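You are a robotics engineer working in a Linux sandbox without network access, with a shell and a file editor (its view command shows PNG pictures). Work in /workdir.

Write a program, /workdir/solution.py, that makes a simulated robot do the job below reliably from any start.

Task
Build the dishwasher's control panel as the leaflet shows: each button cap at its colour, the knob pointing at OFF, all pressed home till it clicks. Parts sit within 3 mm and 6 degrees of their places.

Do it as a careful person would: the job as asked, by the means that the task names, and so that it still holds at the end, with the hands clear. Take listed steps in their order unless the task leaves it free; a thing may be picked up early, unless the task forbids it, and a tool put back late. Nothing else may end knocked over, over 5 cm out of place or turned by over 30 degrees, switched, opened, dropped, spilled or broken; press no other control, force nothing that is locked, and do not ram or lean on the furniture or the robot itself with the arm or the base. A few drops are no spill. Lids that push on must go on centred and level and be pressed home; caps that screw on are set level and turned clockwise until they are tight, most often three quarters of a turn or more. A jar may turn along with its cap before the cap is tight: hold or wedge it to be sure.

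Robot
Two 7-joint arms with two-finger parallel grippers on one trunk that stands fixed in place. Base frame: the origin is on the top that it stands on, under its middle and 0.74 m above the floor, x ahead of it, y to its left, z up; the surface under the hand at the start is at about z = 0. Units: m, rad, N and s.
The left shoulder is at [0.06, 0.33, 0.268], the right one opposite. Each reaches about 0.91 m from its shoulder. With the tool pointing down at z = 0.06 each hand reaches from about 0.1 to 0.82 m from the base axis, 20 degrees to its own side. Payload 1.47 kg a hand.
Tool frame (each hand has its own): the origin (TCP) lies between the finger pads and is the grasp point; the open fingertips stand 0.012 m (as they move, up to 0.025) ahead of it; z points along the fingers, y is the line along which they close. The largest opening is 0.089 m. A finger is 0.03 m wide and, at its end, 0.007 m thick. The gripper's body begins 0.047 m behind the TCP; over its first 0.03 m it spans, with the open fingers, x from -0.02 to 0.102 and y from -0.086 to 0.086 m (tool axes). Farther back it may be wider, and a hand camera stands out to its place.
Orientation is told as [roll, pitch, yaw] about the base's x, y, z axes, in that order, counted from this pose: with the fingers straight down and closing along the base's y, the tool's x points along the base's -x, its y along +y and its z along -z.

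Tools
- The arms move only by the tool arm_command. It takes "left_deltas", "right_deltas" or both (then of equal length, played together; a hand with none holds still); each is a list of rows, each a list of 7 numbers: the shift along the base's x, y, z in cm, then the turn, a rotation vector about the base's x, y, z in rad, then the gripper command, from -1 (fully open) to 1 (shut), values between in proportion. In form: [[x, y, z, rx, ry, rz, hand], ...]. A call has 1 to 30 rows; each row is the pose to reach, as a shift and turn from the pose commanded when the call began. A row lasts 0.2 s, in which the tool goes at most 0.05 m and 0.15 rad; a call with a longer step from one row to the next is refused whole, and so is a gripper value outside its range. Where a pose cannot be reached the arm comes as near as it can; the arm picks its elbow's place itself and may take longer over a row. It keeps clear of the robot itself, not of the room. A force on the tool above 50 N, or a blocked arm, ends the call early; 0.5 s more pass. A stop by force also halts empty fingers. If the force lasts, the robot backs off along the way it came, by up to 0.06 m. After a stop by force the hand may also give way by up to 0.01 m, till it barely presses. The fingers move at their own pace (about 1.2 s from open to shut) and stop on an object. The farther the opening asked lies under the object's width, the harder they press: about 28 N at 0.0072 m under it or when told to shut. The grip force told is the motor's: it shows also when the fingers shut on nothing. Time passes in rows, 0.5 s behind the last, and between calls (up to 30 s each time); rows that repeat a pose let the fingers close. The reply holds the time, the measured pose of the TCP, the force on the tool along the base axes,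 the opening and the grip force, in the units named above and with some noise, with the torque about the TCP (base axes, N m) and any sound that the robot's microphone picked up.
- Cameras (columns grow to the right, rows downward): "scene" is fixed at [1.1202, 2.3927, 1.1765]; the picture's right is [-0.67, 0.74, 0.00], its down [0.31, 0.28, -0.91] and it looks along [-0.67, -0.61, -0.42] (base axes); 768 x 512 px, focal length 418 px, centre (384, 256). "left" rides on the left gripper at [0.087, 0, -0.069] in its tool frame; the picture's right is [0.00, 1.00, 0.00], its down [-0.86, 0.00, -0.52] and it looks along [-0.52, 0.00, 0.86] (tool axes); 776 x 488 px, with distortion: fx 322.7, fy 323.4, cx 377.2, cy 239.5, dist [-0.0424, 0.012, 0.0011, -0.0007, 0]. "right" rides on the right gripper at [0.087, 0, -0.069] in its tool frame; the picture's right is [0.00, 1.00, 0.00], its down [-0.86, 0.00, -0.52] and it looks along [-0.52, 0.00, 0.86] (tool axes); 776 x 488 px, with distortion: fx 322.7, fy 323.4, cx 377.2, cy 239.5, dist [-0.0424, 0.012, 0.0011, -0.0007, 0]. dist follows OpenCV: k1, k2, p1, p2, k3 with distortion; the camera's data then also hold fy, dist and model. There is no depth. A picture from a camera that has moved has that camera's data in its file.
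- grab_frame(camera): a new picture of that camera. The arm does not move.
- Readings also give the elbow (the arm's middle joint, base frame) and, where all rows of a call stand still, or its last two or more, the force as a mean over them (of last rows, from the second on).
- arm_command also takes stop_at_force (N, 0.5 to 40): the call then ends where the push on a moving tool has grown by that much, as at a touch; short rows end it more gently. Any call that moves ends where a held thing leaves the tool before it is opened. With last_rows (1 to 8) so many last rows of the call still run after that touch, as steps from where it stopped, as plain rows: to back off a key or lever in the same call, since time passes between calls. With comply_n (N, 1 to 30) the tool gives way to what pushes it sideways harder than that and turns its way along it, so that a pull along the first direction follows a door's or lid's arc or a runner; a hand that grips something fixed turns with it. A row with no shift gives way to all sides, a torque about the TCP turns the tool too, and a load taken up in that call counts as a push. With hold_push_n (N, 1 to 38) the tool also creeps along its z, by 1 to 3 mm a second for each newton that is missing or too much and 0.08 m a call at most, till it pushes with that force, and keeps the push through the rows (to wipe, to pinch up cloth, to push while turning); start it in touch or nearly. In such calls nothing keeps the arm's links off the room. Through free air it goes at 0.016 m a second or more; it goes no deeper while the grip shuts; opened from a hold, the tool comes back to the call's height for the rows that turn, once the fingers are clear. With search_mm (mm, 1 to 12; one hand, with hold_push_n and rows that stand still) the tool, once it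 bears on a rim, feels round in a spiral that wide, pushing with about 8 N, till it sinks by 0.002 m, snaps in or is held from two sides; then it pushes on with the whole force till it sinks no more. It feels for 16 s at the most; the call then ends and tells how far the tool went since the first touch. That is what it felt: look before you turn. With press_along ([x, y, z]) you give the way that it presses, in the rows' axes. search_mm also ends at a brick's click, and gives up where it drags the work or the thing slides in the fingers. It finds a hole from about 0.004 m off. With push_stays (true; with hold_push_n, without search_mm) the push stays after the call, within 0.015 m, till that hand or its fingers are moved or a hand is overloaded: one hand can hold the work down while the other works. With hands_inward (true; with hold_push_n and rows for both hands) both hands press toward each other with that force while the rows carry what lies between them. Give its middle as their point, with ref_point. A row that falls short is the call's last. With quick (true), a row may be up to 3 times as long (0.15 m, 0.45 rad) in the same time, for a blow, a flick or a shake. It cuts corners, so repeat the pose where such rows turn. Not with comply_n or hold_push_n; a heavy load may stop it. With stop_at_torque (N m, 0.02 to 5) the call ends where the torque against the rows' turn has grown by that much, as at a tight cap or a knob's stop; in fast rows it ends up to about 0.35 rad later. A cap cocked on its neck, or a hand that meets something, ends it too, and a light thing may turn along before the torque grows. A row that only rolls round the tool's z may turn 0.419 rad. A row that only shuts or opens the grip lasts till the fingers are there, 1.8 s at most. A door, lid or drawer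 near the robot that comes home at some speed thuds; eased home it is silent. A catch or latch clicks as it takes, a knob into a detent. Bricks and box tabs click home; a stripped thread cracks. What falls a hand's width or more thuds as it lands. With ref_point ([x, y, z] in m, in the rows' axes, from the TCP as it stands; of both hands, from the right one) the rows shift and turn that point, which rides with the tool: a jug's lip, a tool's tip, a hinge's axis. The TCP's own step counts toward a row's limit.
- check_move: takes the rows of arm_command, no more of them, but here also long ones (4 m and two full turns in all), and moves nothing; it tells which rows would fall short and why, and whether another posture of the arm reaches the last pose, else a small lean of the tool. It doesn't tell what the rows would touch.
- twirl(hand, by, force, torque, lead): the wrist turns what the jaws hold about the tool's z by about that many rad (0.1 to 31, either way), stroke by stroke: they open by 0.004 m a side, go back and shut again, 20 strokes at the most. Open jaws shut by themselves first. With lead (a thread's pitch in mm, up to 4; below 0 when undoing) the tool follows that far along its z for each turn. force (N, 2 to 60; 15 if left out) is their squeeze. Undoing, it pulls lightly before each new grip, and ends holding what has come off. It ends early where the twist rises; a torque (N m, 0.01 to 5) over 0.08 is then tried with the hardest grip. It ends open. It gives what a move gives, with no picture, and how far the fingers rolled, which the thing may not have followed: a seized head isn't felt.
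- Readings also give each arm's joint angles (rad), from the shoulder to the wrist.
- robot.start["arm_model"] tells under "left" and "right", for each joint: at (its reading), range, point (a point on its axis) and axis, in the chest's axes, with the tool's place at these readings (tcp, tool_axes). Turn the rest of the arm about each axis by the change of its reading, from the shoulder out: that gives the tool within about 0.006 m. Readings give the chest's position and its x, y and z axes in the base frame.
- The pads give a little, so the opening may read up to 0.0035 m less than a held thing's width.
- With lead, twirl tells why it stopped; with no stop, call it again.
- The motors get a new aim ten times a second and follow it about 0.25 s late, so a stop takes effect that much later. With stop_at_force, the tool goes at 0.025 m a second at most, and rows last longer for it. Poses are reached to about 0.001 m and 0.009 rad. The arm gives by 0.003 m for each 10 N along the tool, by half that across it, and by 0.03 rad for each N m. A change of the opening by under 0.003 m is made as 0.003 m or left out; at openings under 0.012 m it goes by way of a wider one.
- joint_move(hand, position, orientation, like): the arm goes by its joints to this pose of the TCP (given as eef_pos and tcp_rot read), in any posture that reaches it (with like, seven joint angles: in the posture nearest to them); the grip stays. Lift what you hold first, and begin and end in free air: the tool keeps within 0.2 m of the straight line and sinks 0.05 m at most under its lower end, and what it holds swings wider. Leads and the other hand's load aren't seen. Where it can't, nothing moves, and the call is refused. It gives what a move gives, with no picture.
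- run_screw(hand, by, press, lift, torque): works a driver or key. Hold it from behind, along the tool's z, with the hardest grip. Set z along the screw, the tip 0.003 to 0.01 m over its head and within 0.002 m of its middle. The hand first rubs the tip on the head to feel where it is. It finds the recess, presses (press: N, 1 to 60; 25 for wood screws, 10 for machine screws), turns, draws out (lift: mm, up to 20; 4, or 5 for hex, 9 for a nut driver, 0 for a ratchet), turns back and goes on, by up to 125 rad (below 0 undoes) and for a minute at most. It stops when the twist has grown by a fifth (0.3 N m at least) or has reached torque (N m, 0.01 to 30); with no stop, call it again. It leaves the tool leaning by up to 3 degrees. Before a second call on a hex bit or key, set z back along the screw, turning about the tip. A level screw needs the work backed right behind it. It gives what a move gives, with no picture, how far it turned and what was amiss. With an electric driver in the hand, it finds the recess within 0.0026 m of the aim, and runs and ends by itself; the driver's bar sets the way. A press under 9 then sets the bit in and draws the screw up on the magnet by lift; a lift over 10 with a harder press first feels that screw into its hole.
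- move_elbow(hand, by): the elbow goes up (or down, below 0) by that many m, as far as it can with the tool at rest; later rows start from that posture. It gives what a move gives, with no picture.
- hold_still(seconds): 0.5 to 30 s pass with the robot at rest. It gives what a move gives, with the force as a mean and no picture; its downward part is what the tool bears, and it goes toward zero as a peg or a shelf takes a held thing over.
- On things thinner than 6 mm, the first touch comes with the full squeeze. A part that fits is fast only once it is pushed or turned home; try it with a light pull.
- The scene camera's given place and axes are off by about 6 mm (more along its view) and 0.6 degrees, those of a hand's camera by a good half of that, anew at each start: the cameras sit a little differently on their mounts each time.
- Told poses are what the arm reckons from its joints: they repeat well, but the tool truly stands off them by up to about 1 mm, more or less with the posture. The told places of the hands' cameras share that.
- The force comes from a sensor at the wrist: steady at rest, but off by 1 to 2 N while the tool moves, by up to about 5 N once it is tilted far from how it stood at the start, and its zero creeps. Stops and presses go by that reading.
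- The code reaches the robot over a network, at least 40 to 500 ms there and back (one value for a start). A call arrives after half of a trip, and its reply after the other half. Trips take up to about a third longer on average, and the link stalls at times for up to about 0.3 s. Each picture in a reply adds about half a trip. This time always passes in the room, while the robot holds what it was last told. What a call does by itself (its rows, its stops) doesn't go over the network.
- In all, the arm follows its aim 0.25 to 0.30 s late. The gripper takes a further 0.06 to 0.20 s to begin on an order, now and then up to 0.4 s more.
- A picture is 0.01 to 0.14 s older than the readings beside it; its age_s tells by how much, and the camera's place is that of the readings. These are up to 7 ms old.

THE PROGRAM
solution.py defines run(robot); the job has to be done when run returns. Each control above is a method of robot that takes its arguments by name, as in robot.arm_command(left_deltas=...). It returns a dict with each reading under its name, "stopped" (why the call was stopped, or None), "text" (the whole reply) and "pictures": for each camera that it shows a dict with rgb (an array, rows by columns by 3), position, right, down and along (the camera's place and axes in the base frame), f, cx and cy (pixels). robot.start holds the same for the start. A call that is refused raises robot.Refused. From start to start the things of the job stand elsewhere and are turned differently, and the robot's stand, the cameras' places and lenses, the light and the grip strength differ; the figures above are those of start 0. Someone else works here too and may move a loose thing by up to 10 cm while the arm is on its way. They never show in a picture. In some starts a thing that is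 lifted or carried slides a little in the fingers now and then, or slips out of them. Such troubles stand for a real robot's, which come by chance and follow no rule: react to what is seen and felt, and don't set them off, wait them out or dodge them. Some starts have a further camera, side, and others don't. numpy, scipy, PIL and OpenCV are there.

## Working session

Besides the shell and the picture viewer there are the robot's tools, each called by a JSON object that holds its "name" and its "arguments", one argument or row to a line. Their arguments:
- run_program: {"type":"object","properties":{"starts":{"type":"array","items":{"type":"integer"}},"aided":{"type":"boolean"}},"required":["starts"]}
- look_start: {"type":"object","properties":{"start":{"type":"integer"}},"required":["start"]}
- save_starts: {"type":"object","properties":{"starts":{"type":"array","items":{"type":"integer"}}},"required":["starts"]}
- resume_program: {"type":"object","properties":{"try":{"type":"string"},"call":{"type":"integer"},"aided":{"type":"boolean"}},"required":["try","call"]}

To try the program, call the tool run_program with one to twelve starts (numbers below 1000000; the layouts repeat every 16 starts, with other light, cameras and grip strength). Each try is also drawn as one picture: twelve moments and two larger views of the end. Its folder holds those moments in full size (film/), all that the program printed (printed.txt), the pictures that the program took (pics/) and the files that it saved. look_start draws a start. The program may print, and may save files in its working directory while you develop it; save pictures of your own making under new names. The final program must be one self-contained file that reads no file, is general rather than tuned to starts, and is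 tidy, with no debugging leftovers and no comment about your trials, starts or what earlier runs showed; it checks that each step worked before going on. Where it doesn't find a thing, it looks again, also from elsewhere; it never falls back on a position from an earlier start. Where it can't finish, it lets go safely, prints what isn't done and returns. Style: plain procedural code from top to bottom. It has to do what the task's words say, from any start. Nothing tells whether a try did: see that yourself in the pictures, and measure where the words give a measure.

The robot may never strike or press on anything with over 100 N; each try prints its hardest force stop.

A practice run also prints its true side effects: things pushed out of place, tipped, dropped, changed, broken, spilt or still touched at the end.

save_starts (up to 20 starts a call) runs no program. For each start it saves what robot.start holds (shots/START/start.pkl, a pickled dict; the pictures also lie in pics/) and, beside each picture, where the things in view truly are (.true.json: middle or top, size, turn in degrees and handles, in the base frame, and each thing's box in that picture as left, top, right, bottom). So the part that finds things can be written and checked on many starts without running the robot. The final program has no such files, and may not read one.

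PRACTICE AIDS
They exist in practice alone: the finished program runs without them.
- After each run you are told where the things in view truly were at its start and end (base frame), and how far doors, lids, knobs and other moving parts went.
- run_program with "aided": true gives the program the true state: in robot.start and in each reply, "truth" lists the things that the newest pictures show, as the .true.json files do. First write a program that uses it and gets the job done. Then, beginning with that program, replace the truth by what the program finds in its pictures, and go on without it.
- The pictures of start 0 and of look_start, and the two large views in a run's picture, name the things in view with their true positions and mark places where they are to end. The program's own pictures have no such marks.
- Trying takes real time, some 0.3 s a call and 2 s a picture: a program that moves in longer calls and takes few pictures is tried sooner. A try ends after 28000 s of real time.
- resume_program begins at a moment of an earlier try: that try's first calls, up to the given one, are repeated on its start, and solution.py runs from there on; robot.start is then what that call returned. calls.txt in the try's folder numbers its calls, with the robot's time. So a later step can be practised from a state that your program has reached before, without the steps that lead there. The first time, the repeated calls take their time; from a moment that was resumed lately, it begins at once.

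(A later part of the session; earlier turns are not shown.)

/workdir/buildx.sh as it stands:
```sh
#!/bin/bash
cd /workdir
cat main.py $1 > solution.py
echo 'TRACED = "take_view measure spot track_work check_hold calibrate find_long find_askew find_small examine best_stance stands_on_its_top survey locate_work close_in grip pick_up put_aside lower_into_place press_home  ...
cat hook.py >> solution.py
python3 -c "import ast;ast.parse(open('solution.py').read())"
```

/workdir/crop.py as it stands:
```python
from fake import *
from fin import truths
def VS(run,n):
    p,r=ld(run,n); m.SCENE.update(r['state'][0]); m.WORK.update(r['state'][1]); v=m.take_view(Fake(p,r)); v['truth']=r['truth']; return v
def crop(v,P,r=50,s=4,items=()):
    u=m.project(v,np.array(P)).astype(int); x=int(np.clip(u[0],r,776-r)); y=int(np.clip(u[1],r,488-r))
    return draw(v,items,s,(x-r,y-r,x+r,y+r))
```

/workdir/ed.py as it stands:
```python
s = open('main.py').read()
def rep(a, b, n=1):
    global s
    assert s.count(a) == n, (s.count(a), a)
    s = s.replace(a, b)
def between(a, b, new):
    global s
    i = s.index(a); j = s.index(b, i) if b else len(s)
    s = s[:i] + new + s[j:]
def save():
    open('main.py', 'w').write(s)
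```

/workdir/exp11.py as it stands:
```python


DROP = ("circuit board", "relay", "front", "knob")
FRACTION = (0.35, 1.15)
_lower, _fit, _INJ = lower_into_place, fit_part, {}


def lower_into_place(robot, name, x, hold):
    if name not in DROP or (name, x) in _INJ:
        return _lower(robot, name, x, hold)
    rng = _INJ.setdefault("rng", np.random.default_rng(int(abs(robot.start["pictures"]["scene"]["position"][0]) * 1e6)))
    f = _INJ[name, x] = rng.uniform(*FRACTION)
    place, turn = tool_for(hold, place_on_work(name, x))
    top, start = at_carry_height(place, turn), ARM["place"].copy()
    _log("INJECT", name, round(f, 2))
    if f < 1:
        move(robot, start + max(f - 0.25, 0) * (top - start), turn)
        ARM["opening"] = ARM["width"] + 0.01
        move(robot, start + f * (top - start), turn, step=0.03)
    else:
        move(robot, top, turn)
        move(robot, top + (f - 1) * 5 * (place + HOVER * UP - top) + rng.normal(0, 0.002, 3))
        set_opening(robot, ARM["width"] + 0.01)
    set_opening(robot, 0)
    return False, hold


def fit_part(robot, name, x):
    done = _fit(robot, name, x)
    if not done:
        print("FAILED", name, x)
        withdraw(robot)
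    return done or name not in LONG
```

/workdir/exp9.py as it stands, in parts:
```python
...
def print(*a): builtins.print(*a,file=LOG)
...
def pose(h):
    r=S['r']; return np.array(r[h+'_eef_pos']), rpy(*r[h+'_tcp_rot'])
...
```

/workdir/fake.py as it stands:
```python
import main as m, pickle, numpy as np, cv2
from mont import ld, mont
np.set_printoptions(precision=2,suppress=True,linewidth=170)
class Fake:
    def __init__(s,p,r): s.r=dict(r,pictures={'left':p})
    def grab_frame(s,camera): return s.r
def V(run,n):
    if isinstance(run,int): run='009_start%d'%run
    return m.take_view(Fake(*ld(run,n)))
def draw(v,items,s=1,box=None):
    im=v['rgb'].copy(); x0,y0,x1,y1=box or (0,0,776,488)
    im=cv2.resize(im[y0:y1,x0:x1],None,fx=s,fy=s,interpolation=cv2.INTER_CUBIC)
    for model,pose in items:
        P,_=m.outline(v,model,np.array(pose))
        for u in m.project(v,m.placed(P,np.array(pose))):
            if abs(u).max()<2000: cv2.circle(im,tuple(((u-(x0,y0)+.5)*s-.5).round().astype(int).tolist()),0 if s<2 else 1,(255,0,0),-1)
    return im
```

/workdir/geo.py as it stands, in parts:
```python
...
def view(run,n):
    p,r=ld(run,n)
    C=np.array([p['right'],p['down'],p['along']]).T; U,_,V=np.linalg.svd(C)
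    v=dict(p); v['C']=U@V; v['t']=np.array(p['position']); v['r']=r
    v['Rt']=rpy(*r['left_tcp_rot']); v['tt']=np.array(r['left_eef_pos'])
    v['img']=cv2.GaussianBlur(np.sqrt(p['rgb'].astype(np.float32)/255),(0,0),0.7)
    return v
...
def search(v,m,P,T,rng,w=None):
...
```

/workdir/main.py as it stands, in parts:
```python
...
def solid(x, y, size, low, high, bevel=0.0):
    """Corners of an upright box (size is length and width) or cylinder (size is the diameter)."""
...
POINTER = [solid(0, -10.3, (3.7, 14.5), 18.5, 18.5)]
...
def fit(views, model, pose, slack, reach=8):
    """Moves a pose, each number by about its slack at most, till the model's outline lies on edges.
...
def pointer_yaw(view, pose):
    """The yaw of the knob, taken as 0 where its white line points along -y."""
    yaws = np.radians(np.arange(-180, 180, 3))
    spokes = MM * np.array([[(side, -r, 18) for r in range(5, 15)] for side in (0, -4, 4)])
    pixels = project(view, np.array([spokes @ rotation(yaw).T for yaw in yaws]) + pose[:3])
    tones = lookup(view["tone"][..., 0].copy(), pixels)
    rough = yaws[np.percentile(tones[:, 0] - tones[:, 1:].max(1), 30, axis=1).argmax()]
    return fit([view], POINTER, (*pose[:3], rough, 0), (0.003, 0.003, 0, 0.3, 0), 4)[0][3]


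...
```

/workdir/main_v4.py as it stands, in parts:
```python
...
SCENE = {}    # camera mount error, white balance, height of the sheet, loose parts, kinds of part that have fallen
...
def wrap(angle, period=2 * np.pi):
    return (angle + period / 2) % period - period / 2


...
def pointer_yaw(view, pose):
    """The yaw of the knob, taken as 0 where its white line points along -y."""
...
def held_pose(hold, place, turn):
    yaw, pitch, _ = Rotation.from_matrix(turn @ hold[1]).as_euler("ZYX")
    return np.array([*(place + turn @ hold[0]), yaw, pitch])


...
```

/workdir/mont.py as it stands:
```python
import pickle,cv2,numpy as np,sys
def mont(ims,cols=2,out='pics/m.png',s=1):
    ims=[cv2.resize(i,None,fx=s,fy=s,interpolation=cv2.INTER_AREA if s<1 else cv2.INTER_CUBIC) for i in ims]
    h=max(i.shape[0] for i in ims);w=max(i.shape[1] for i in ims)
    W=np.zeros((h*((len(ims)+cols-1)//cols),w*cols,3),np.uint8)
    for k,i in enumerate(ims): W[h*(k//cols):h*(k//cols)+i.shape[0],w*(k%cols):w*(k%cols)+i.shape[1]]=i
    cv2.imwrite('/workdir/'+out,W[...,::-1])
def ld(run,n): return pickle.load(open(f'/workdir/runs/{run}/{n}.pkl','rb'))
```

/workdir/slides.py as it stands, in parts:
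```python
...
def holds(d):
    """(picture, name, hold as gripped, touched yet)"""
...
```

```bash
cd /workdir && cat slides.py | head -30; cat > t27.py <<'E'
from crop import *
import main_v4 as o, re, glob
from slides import holds
rows=[]
for d in sorted(glob.glob('runs/01[01256]*')):
    for vn,name,hold,t in holds(d):
        if name=='knob':
            v=VS(d[5:],vn); o.SCENE.update(m.SCENE); p=m.held_pose(hold,v['tcp'],v['tool'])
            a,b=m.pointer_yaw(v,p),o.pointer_yaw(v,p)
            k=[x for x in (v['truth'] or []) if x['name']=='programme knob']
            if k: rows.append((d[5:],vn,np.degrees(m.wrap(a-np.radians(k[0]['yaw']))),np.degrees(m.wrap(b-np.radians(k[0]['yaw'])))))
A=np.array([r[2:] for r in rows]); A=(A+90)%180-90
print(len(A),A.mean(0),A.std(0),np.abs(A).max(0))
for r,a in zip(rows,A):
    if abs(a).max()>1.5 or abs(a[0]-a[1])>.5: print(r[:2],a)
E
python3 t27.py
```

```text
import sys,re,pickle,numpy as np
from scipy.spatial.transform import Rotation as R
TN={'circuit board':'circuit board','front':'panel front','relay':'relay','light guide':'light guide','buzzer':'buzzer','stem':'button stem','dial shaft':'dial shaft','knob':'programme knob','red cap':'red button cap','yellow cap':'yellow button cap','green cap':'green button cap'}
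H={'circuit board':10,'front':13,'relay':9,'light guide':14,'buzzer':8,'stem':16.5,'dial shaft':18,'knob':9}
def holds(d):
    """(picture, name, hold as gripped, touched yet)"""
    out=[]; cur=None
    for l in open(d+'/log.txt'):
        t=l.strip()
        g=re.match(r'> lower_into_place \[, ([a-z ]+), [-\d.]+, \[\(([-\d. ]+)\), R\[([-\d. ]+)\]',t)
        if g: cur=(g[1],np.array(g[2].split(),float)*1e-3,R.from_euler('ZYX',np.array(g[3].split(),float),degrees=True).as_matrix()); touched=False
        if t.startswith('< lower_into'): cur=None
        if cur and 'stopped' in t: touched=True
        g=re.match(r'#\d+ PIC (v\d+)',t)
        if g and cur: out.append((g[1],cur[0],cur[1:],touched))
    return out
def true_off(r,name,hold):
    tcp=np.array(r['left_eef_pos']); T=R.from_euler('xyz',r['left_tcp_rot']).as_matrix()@np.diag([-1.,1,-1])
    c=tcp+T@(hold[0]+hold[1]@[0,0,H.get(name,6)*1e-3])
    ts=[t for t in r['truth'] if t['name']==TN[name]]
    if not ts: return None
    t=min(ts,key=lambda t:np.linalg.norm(t['centre']-c)); return (t['centre']-c)*1e3,t
if __name__=='__main__':
  E=[]
  for d in sys.argv[1:]:
    for v,name,hold,touched in holds(d):
        if touched: continue
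        r=pickle.load(open(f'{d}/{v}.pkl','rb'))[1]; o=true_off(r,name,hold)
        if o is None: continue
        e,t=o; E.append(e)
62 [-0.28 -0.41] [1.15 1.22] [3.94 3.94]
('010_start16', 'v51') [-2.1  -1.92]
('010_start19', 'v52') [-1.58 -1.58]
('011_start21', 'v56') [1.9 1.9]
('011_start22', 'v51') [1.57 1.56]
('011_start23', 'v51') [ 0.03 -0.54]
('011_start25', 'v78') [-0.77 -1.36]
('011_start25', 'v83') [ 0.44 -1.91]
('011_start26', 'v51') [-1.42 -0.29]
('011_start29', 'v64') [ 0.4 -1.3]
('011_start31', 'v53') [-0.86 -1.92]
('012_start35', 'v50') [-2.54 -2.54]
('012_start38', 'v50') [-1.78 -2.29]
('012_start38', 'v51') [-1.88 -2.05]
('012_start39', 'v55') [2. 2.]
('012_start39', 'v56') [2.2 2.2]
('012_start43', 'v50') [-1.62 -1.62]
('012_start43', 'v51') [-0.66 -1.31]
('015_start25', 'v67') [-1.11 -2.09]
('015_start47', 'v51') [-3.94 -3.94]
```

```bash
cd /workdir && cat fake.py | head -50; cat > t28.py <<'E'
from crop import *
from slides import holds
from PIL import Image
ims=[]
for run,want in (('015_start47','v51'),('012_start35','v50'),('012_start39','v56'),('012_start38','v50')):
    for vn,name,hold,t in holds('runs/'+run):
        if vn==want:
            v=VS(run,vn); p=m.held_pose(hold,v['tcp'],v['tool']); 
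            yaws=m.pointer_yaw(v,p); p[3]=yaws
            q,sh=m.fit([v],m.POINTER,p,(0.003,0.003,0,0.3,0),4)
            k=[x for x in v['truth'] if x['name']=='programme knob'][0]
            print(run,p*1e3,q*1e3,sh,k)
            ims.append(np.array(crop(v,p[:3]+[0,0,.018],70,4,[(m.POINTER,q)])))
Image.fromarray(np.vstack([np.hstack(ims[:2]),np.hstack(ims[2:])])).save('z.png')
E
python3 t28.py
```

```text
import main as m, pickle, numpy as np, cv2
from mont import ld, mont
np.set_printoptions(precision=2,suppress=True,linewidth=170)
class Fake:
    def __init__(s,p,r): s.r=dict(r,pictures={'left':p})
    def grab_frame(s,camera): return s.r
def V(run,n):
    if isinstance(run,int): run='009_start%d'%run
    return m.take_view(Fake(*ld(run,n)))
def draw(v,items,s=1,box=None):
    im=v['rgb'].copy(); x0,y0,x1,y1=box or (0,0,776,488)
    im=cv2.resize(im[y0:y1,x0:x1],None,fx=s,fy=s,interpolation=cv2.INTER_CUBIC)
    for model,pose in items:
        P,_=m.outline(v,model,np.array(pose))
        for u in m.project(v,m.placed(P,np.array(pose))):
            if abs(u).max()<2000: cv2.circle(im,tuple(((u-(x0,y0)+.5)*s-.5).round().astype(int).tolist()),0 if s<2 else 1,(255,0,0),-1)
    return im
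015_start47 [400.61 185.27  74.82 -51.37   1.66] [401.05 185.65  74.82 -71.91   1.66] 0.45 {'name': 'programme knob', 'centre': [0.399, 0.185, 0.083], 'size': [0.036, 0.036, 0.018], 'yaw': -179.0, 'tilt': 0, 'foot_top_z': [0.074, 0.092]}
012_start35 [401.29 186.06  82.01 -44.26  -0.44] [400.73 186.42  82.01 -27.93  -0.44] 0.6 {'name': 'programme knob', 'centre': [0.4, 0.186, 0.091], 'size': [0.036, 0.036, 0.018], 'yaw': 180.0, 'tilt': 0, 'foot_top_z': [0.083, 0.1]}
012_start39 [401.79 186.8   75.93   3.52   3.67] [401.83 187.23  75.93  -2.23   3.67] 0.6 {'name': 'programme knob', 'centre': [0.401, 0.187, 0.083], 'size': [0.036, 0.036, 0.018], 'yaw': 178.0, 'tilt': 0, 'foot_top_z': [0.074, 0.092]}
012_start38 [402.37 184.49  82.22 -48.59  -0.45] [403.   184.29  82.22 -48.54  -0.45] 0.55 {'name': 'programme knob', 'centre': [0.402, 0.185, 0.091], 'size': [0.036, 0.036, 0.018], 'yaw': 179.0, 'tilt': 0, 'foot_top_z': [0.082, 0.1]}
```

View /workdir/z.png

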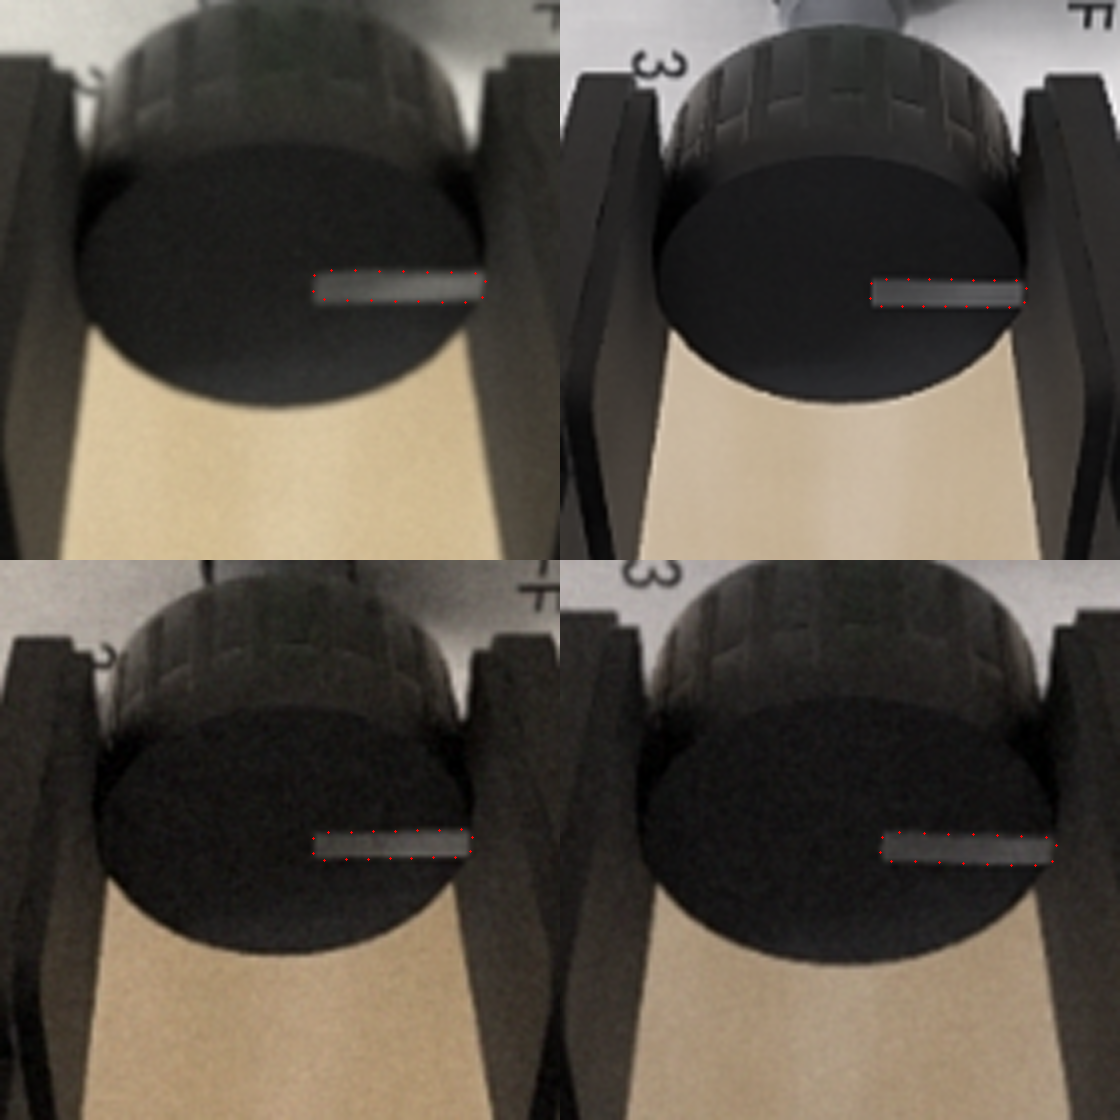

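```bash
cd /workdir && cat > t29.py <<'E'
from crop import *
import re, glob
from slides import holds
rows=[]
def py(view,pose,mode):
    rough=m.pointer_yaw(view,pose)
    if mode==0: return rough
    v=dict(view,free=np.ones_like(view['free']))
    if mode==1: return m.fit([v],m.POINTER,(*pose[:3],rough,0),(0.003,0.003,0,0.3,0),4)[0][3]
    if mode==2: return m.fit([v],m.POINTER,(*pose[:3],rough,0),(0.003,0.003,0.002,0.3,0),4)[0][3]
    if mode==3:
        P=[m.solid(0,-10.3,(3.7,L),18.5,18.5) for L in (14.5,14.3,14.1,13.9)]
        return m.fit([v],P,(*pose[:3],rough,0),(0.003,0.003,0.002,0.3,0),4)[0][3]
for d in sorted(glob.glob('runs/01[01256]*')):
    H=[(vn,hold,None) for vn,name,hold,t in holds(d) if name=='knob']
    for l in open(d+'/log.txt'):
        g=re.search(r'< measure \[(v\d+), knob, .*= \[P\(([-\d.]+) ([-\d.]+) ([-\d.]+) y([-\d.]+).*\), ([\d.]+)\]',l)
        if g and float(g[6])>.25: H.append((g[1],None,np.array([float(g[2])/1e3,float(g[3])/1e3,float(g[4])/1e3,0,0])))
    for vn,hold,p in H:
        v=VS(d[5:],vn); kind=0 if p is None else 1+(p[2]>.03)
        if p is None: p=m.held_pose(hold,v['tcp'],v['tool'])
        k=[x for x in (v['truth'] or []) if x['name']=='programme knob']
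        if k and k[0]['tilt']<10: rows.append((d[5:],vn,kind,*[np.degrees(m.wrap(py(v,p,mode)-np.radians(k[0]['yaw']),np.pi)) for mode in range(4)]))
for kind in range(3):
    A=np.array([r[3:] for r in rows if r[2]==kind])
    print(kind,len(A),A.mean(0),A.std(0),np.abs(A).max(0))
E
python3 t29.py
```

```text
0 62 [-0.28 -0.17 -0.21 -0.09] [1.15 1.06 1.04 1.03] [3.94 2.36 2.35 3.07]
1 86 [0.15 0.18 0.17 0.23] [0.61 0.5  0.46 0.39] [2.97 1.53 1.47 1.56]
2 32 [0.17 0.26 0.23 0.24] [0.59 0.63 0.73 0.59] [1.58 1.33 1.68 1.44]
```

```bash
cd /workdir && python3 - <<'E'
from ed import *
rep('''    return fit([view], POINTER, (*pose[:3], rough, 0), (0.003, 0.003, 0, 0.3, 0), 4)[0][3]
''','''    unmasked = dict(view, free=np.ones_like(view["free"]))
    return fit([unmasked], POINTER, (*pose[:3], rough, 0), (0.003, 0.003, 0, 0.3, 0), 4)[0][3]
''')
save()
E
awk 'length>120 {print FILENAME": "FNR": "length}' main.py
sed -i 's/^DROP = .*/DROP = ("light guide", "buzzer", "stem", "dial shaft", "red cap", "green cap", "knob")/' exp11.py
python3 - <<'E'
s=open('/workdir/exp11.py').read()
s=s.replace('if name not in DROP or (name, x) in _INJ:','if name not in DROP or (name, x) in _INJ or (name == "stem" and x != -71):')
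open('/workdir/exp11.py','w').write(s)
E
./buildx.sh exp11.py
```

```text
main.py: 1025: 122
```

{"name": "run_program", "arguments": {
  "starts": [0,1,5,6,7,9],
  "aided": true
}}

```text
start 0: the program ran to its end; ended at 1569 s after 1073 calls; force stops 0; side effects: cp stem0 on the floor; picture: runs/017_start0/film.png
truly, at the start (base frame, m): panel case middle [0.53, 0.185, 0.027], turned 180.0 degrees; circuit board middle [0.53, 0.305, 0.019], turned 180.0 degrees; light guide middle [0.815, 0.24, 0.023], turned 180.0 degrees; button stem middle [0.75, 0.16, 0.026], turned 180.0 degrees; button stem middle [0.795, 0.16, 0.026], turned 180.0 degrees; button stem middle [0.84, 0.16, 0.026], turned 180.0 degrees; dial shaft middle [0.305, 0.16, 0.027], turned 180.0 degrees; relay middle [0.76, 0.31, 0.018], turned 180.0 degrees; relay middle [0.81, 0.31, 0.018], turned 180.0 degrees; buzzer middle [0.76, 0.24, 0.017], turned 180.0 degrees; panel front middle [0.53, 0.055, 0.022], turned 180.0 degrees; red button cap middle [0.263, 0.31, 0.015], turned 180.0 degrees; yellow button cap middle [0.211, 0.31, 0.015], turned 180.0 degrees; green button cap middle [0.315, 0.31, 0.015], turned 180.0 degrees; programme knob middle [0.28, 0.235, 0.018], turned 180.0 degrees; control panel leaflet middle [0.557, -0.155, 0.133], turned -179.0 degrees
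truly, at the end (base frame, m): panel case middle [0.553, 0.167, 0.027], turned -100.0 degrees; circuit board middle [0.552, 0.166, 0.031], turned -100.0 degrees; light guide middle [0.6, 0.311, 0.029], turned 73.0 degrees; button stem middle [0.628, 0.837, -0.734], turned -3.0 degrees; button stem middle [0.544, 0.123, 0.04], turned -100.0 degrees; button stem middle [0.535, 0.069, 0.04], turned -99.0 degrees; dial shaft middle [0.53, 0.036, 0.041], turned -20.0 degrees; relay middle [0.573, 0.283, 0.032], turned -100.0 degrees; relay middle [0.567, 0.251, 0.032], turned -100.0 degrees; buzzer middle [0.602, 0.32, 0.043], turned -101.0 degrees; panel front middle [0.64, -0.049, 0.019], turned -177.0 degrees; red button cap middle [0.263, 0.31, 0.015], turned -180.0 degrees; yellow button cap middle [0.211, 0.31, 0.015], turned -180.0 degrees; green button cap middle [0.315, 0.31, 0.015], turned -180.0 degrees; programme knob middle [0.28, 0.235, 0.018], turned -180.0 degrees; control panel leaflet middle [0.562, -0.19, 0.133], turned -177.0 degrees
FAILED light guide -14
FAILED buzzer 54.2
FAILED stem -71
FAILED front 0
Not done: front, red cap, yellow cap, green cap, knob.

start 1: the program ran to its end; ended at 3309 s after 2174 calls; force stops 2, the hardest at 147 N; side effects: cp buzzer on the floor; picture: runs/017_start1/film.png
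truly, at the start (base frame, m): panel case middle [0.53, 0.185, 0.027], turned -180.0 degrees; circuit board middle [0.53, 0.305, 0.019], turned -180.0 degrees; light guide middle [0.815, 0.24, 0.023], turned -180.0 degrees; button stem middle [0.75, 0.16, 0.026], turned -180.0 degrees; button stem middle [0.795, 0.16, 0.026], turned -180.0 degrees; button stem middle [0.84, 0.16, 0.026], turned -180.0 degrees; dial shaft middle [0.305, 0.16, 0.027], turned -180.0 degrees; relay middle [0.76, 0.31, 0.018], turned -180.0 degrees; relay middle [0.81, 0.31, 0.018], turned -180.0 degrees; buzzer middle [0.76, 0.24, 0.017], turned -180.0 degrees; panel front middle [0.53, 0.055, 0.022], turned -180.0 degrees; red button cap middle [0.263, 0.31, 0.015], turned -180.0 degrees; yellow button cap middle [0.211, 0.31, 0.015], turned -180.0 degrees; green button cap middle [0.315, 0.31, 0.015], turned -180.0 degrees; programme knob middle [0.28, 0.235, 0.018], turned -180.0 degrees; control panel leaflet middle [0.462, -0.147, 0.133], turned -176.0 degrees
truly, at the end (base frame, m): panel case middle [0.53, 0.185, 0.027], turned 180.0 degrees; circuit board middle [0.643, 0.309, 0.019], turned 166.0 degrees; light guide middle [0.63, 0.312, 0.025], turned -14.0 degrees; button stem middle [0.6, 0.319, 0.028], turned 180.0 degrees; button stem middle [0.421, 0.281, 0.015], turned -93.0 degrees; relay middle [0.758, 0.28, 0.02], turned 166.0 degrees; relay middle [0.726, 0.288, 0.02], turned 166.0 degrees; buzzer middle [0.351, 1.488, -0.732], turned 25.0 degrees; panel front middle [0.531, 0.055, 0.022], turned 180.0 degrees; programme knob middle [0.281, 0.235, 0.018], turned -180.0 degrees; control panel leaflet middle [0.462, -0.147, 0.133], turned -176.0 degrees
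FAILED buzzer 54.2
FAILED stem -44
FAILED stem -71
FAILED stem -98
FAILED dial shaft -132
FAILED front 0
Not done: front, red cap, yellow cap, green cap, knob.

start 5: the program ran to its end; ended at 2376 s after 1780 calls; force stops 0; side effects: none; picture: runs/017_start5/film.png
truly, at the start (base frame, m): panel case middle [0.53, 0.185, 0.027], turned 180.0 degrees; circuit board middle [0.53, 0.305, 0.019], turned 180.0 degrees; light guide middle [0.815, 0.24, 0.023], turned 180.0 degrees; button stem middle [0.75, 0.16, 0.026], turned 180.0 degrees; button stem middle [0.795, 0.16, 0.026], turned 180.0 degrees; button stem middle [0.84, 0.16, 0.026], turned 180.0 degrees; dial shaft middle [0.305, 0.16, 0.027], turned 180.0 degrees; relay middle [0.76, 0.31, 0.018], turned 180.0 degrees; relay middle [0.81, 0.31, 0.018], turned 180.0 degrees; buzzer middle [0.76, 0.24, 0.017], turned 180.0 degrees; panel front middle [0.53, 0.055, 0.022], turned 180.0 degrees; red button cap middle [0.263, 0.31, 0.015], turned 180.0 degrees; yellow button cap middle [0.211, 0.31, 0.015], turned 180.0 degrees; green button cap middle [0.315, 0.31, 0.015], turned 180.0 degrees; programme knob middle [0.28, 0.235, 0.018], turned 180.0 degrees; control panel leaflet middle [0.572, -0.149, 0.133], turned 177.0 degrees
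truly, at the end (base frame, m): panel case middle [0.532, 0.207, 0.027], turned -176.0 degrees; circuit board middle [0.533, 0.208, 0.031], turned -176.0 degrees; light guide middle [0.623, 0.237, 0.037], turned -108.0 degrees; button stem middle [0.488, 0.205, 0.04], turned -171.0 degrees; button stem middle [0.658, 0.194, 0.029], turned 96.0 degrees; button stem middle [0.435, 0.201, 0.04], turned 179.0 degrees; dial shaft middle [0.417, 0.209, 0.034], turned -170.0 degrees; relay middle [0.651, 0.216, 0.032], turned -176.0 degrees; relay middle [0.618, 0.214, 0.032], turned -176.0 degrees; buzzer middle [0.831, 0.208, 0.017], turned 110.0 degrees; panel front middle [0.532, 0.055, 0.022], turned 180.0 degrees; red button cap middle [0.263, 0.31, 0.015], turned 180.0 degrees; yellow button cap middle [0.211, 0.31, 0.015], turned 180.0 degrees; green button cap middle [0.315, 0.31, 0.015], turned 180.0 degrees; programme knob middle [0.28, 0.235, 0.018], turned 180.0 degrees; control panel board middle [0.53, 0.18, 0.009], turned 180.0 degrees
FAILED light guide -14
FAILED buzzer 54.2
FAILED stem -71
FAILED dial shaft -132
FAILED front 0
Not done: front, red cap, yellow cap, green cap, knob.

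start 6: the program ran to its end; ended at 1553 s after 1025 calls; force stops 0; side effects: none; picture: runs/017_start6/film.png
truly, at the start (base frame, m): panel case middle [0.53, 0.185, 0.027], turned -180.0 degrees; circuit board middle [0.53, 0.305, 0.019], turned -180.0 degrees; light guide middle [0.815, 0.24, 0.023], turned -180.0 degrees; button stem middle [0.75, 0.16, 0.026], turned -180.0 degrees; button stem middle [0.795, 0.16, 0.026], turned -180.0 degrees; button stem middle [0.84, 0.16, 0.026], turned -180.0 degrees; dial shaft middle [0.305, 0.16, 0.027], turned -180.0 degrees; relay middle [0.76, 0.31, 0.018], turned -180.0 degrees; relay middle [0.81, 0.31, 0.018], turned -180.0 degrees; buzzer middle [0.76, 0.24, 0.017], turned -180.0 degrees; panel front middle [0.53, 0.055, 0.022], turned -180.0 degrees; red button cap middle [0.263, 0.31, 0.015], turned -180.0 degrees; yellow button cap middle [0.211, 0.31, 0.015], turned -180.0 degrees; green button cap middle [0.315, 0.31, 0.015], turned -180.0 degrees; programme knob middle [0.28, 0.235, 0.018], turned -180.0 degrees; control panel leaflet middle [0.651, -0.155, 0.133], turned 173.0 degrees
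truly, at the end (base frame, m): panel case middle [0.529, 0.227, 0.027], turned -179.0 degrees; circuit board middle [0.529, 0.227, 0.031], turned -179.0 degrees; light guide middle [0.514, 0.227, 0.037], turned -179.0 degrees; panel front middle [0.529, 0.227, 0.053], turned -179.0 degrees; red button cap middle [0.485, 0.227, 0.056], turned -179.0 degrees; yellow button cap middle [0.458, 0.226, 0.056], turned 180.0 degrees; green button cap middle [0.431, 0.226, 0.056], turned -134.0 degrees; programme knob middle [0.397, 0.226, 0.058], turned -180.0 degrees; control panel board middle [0.53, 0.18, 0.009], turned -180.0 degrees; control panel leaflet middle [0.651, -0.155, 0.133], turned 173.0 degrees
FAILED stem -71
The control panel is built.

start 7: the program ran to its end; ended at 2261 s after 1323 calls; force stops 0; side effects: cp card on the floor; cp relay0 on the floor; cp relay1 on the floor; cp stem0 on the floor; picture: runs/017_start7/film.png
truly, at the start (base frame, m): panel case middle [0.53, 0.185, 0.027], turned 180.0 degrees; circuit board middle [0.53, 0.305, 0.019], turned 180.0 degrees; light guide middle [0.815, 0.24, 0.023], turned 180.0 degrees; button stem middle [0.75, 0.16, 0.026], turned 180.0 degrees; button stem middle [0.795, 0.16, 0.026], turned 180.0 degrees; button stem middle [0.84, 0.16, 0.026], turned 180.0 degrees; dial shaft middle [0.305, 0.16, 0.027], turned 180.0 degrees; relay middle [0.76, 0.31, 0.018], turned 180.0 degrees; relay middle [0.81, 0.31, 0.018], turned 180.0 degrees; panel front middle [0.53, 0.055, 0.022], turned 180.0 degrees; red button cap middle [0.263, 0.31, 0.015], turned 180.0 degrees; yellow button cap middle [0.211, 0.31, 0.015], turned 180.0 degrees; green button cap middle [0.315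, 0.31, 0.015], turned 180.0 degrees; programme knob middle [0.28, 0.235, 0.018], turned 180.0 degrees; control panel leaflet middle [0.566, -0.167, 0.133], turned 175.0 degrees; control panel board middle [0.53, 0.18, 0.009], turned 180.0 degrees
truly, at the end (base frame, m): panel case middle [0.64, 0.22, 0.027], turned -180.0 degrees; circuit board middle [0.664, 0.852, -0.73], turned -112.0 degrees; light guide middle [0.8, 0.199, 0.03], turned 0.0 degrees; button stem middle [0.288, 0.713, -0.734], turned 86.0 degrees; button stem middle [0.646, 0.365, 0.015], turned 16.0 degrees; button stem middle [0.613, 0.358, 0.015], turned 180.0 degrees; dial shaft middle [0.585, 0.283, 0.017], turned 128.0 degrees; buzzer middle [0.604, 0.327, 0.017], turned 99.0 degrees; panel front middle [0.532, 0.054, 0.022], turned 180.0 degrees; red button cap middle [0.263, 0.31, 0.015], turned 180.0 degrees; yellow button cap middle [0.211, 0.31, 0.015], turned 180.0 degrees; green button cap middle [0.315, 0.31, 0.015], turned 180.0 degrees; programme knob middle [0.28, 0.235, 0.018], turned 180.0 degrees; control panel leaflet middle [0.566, -0.167, 0.133], turned 175.0 degrees
FAILED light guide -14
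FAILED buzzer 54.2
FAILED stem -44
FAILED stem -71
FAILED stem -98
FAILED dial shaft -132
FAILED front 0
Not done: front, red cap, yellow cap, green cap, knob.

start 9: the program ran to its end; ended at 1340 s after 928 calls; force stops 0; side effects: none; picture: runs/017_start9/film.png
truly, at the start (base frame, m): panel case middle [0.53, 0.185, 0.027], turned 180.0 degrees; circuit board middle [0.53, 0.305, 0.019], turned 180.0 degrees; button stem middle [0.75, 0.16, 0.026], turned 180.0 degrees; button stem middle [0.795, 0.16, 0.026], turned 180.0 degrees; button stem middle [0.84, 0.16, 0.026], turned 180.0 degrees; dial shaft middle [0.305, 0.16, 0.027], turned 180.0 degrees; relay middle [0.76, 0.31, 0.018], turned 180.0 degrees; relay middle [0.81, 0.31, 0.018], turned 180.0 degrees; panel front middle [0.53, 0.055, 0.022], turned 180.0 degrees; green button cap middle [0.315, 0.31, 0.015], turned 180.0 degrees; programme knob middle [0.28, 0.235, 0.018], turned 180.0 degrees; control panel leaflet middle [0.576, -0.159, 0.133], turned -172.0 degrees; control panel board middle [0.53, 0.18, 0.009], turned 180.0 degrees
truly, at the end (base frame, m): panel case middle [0.54, 0.206, 0.027], turned -167.0 degrees; circuit board middle [0.539, 0.206, 0.031], turned -167.0 degrees; light guide middle [0.526, 0.204, 0.037], turned -167.0 degrees; buzzer middle [0.76, 0.24, 0.017], turned 180.0 degrees; panel front middle [0.54, 0.206, 0.053], turned -167.0 degrees; red button cap middle [0.497, 0.196, 0.056], turned -152.0 degrees; yellow button cap middle [0.471, 0.19, 0.056], turned -167.0 degrees; green button cap middle [0.444, 0.184, 0.056], turned -3.0 degrees; programme knob middle [0.411, 0.177, 0.058], turned -166.0 degrees; control panel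 board middle [0.53, 0.18, 0.009], turned 180.0 degrees; control panel leaflet middle [0.576, -0.159, 0.133], turned -172.0 degrees
FAILED buzzer 54.2
The control panel is built.
```

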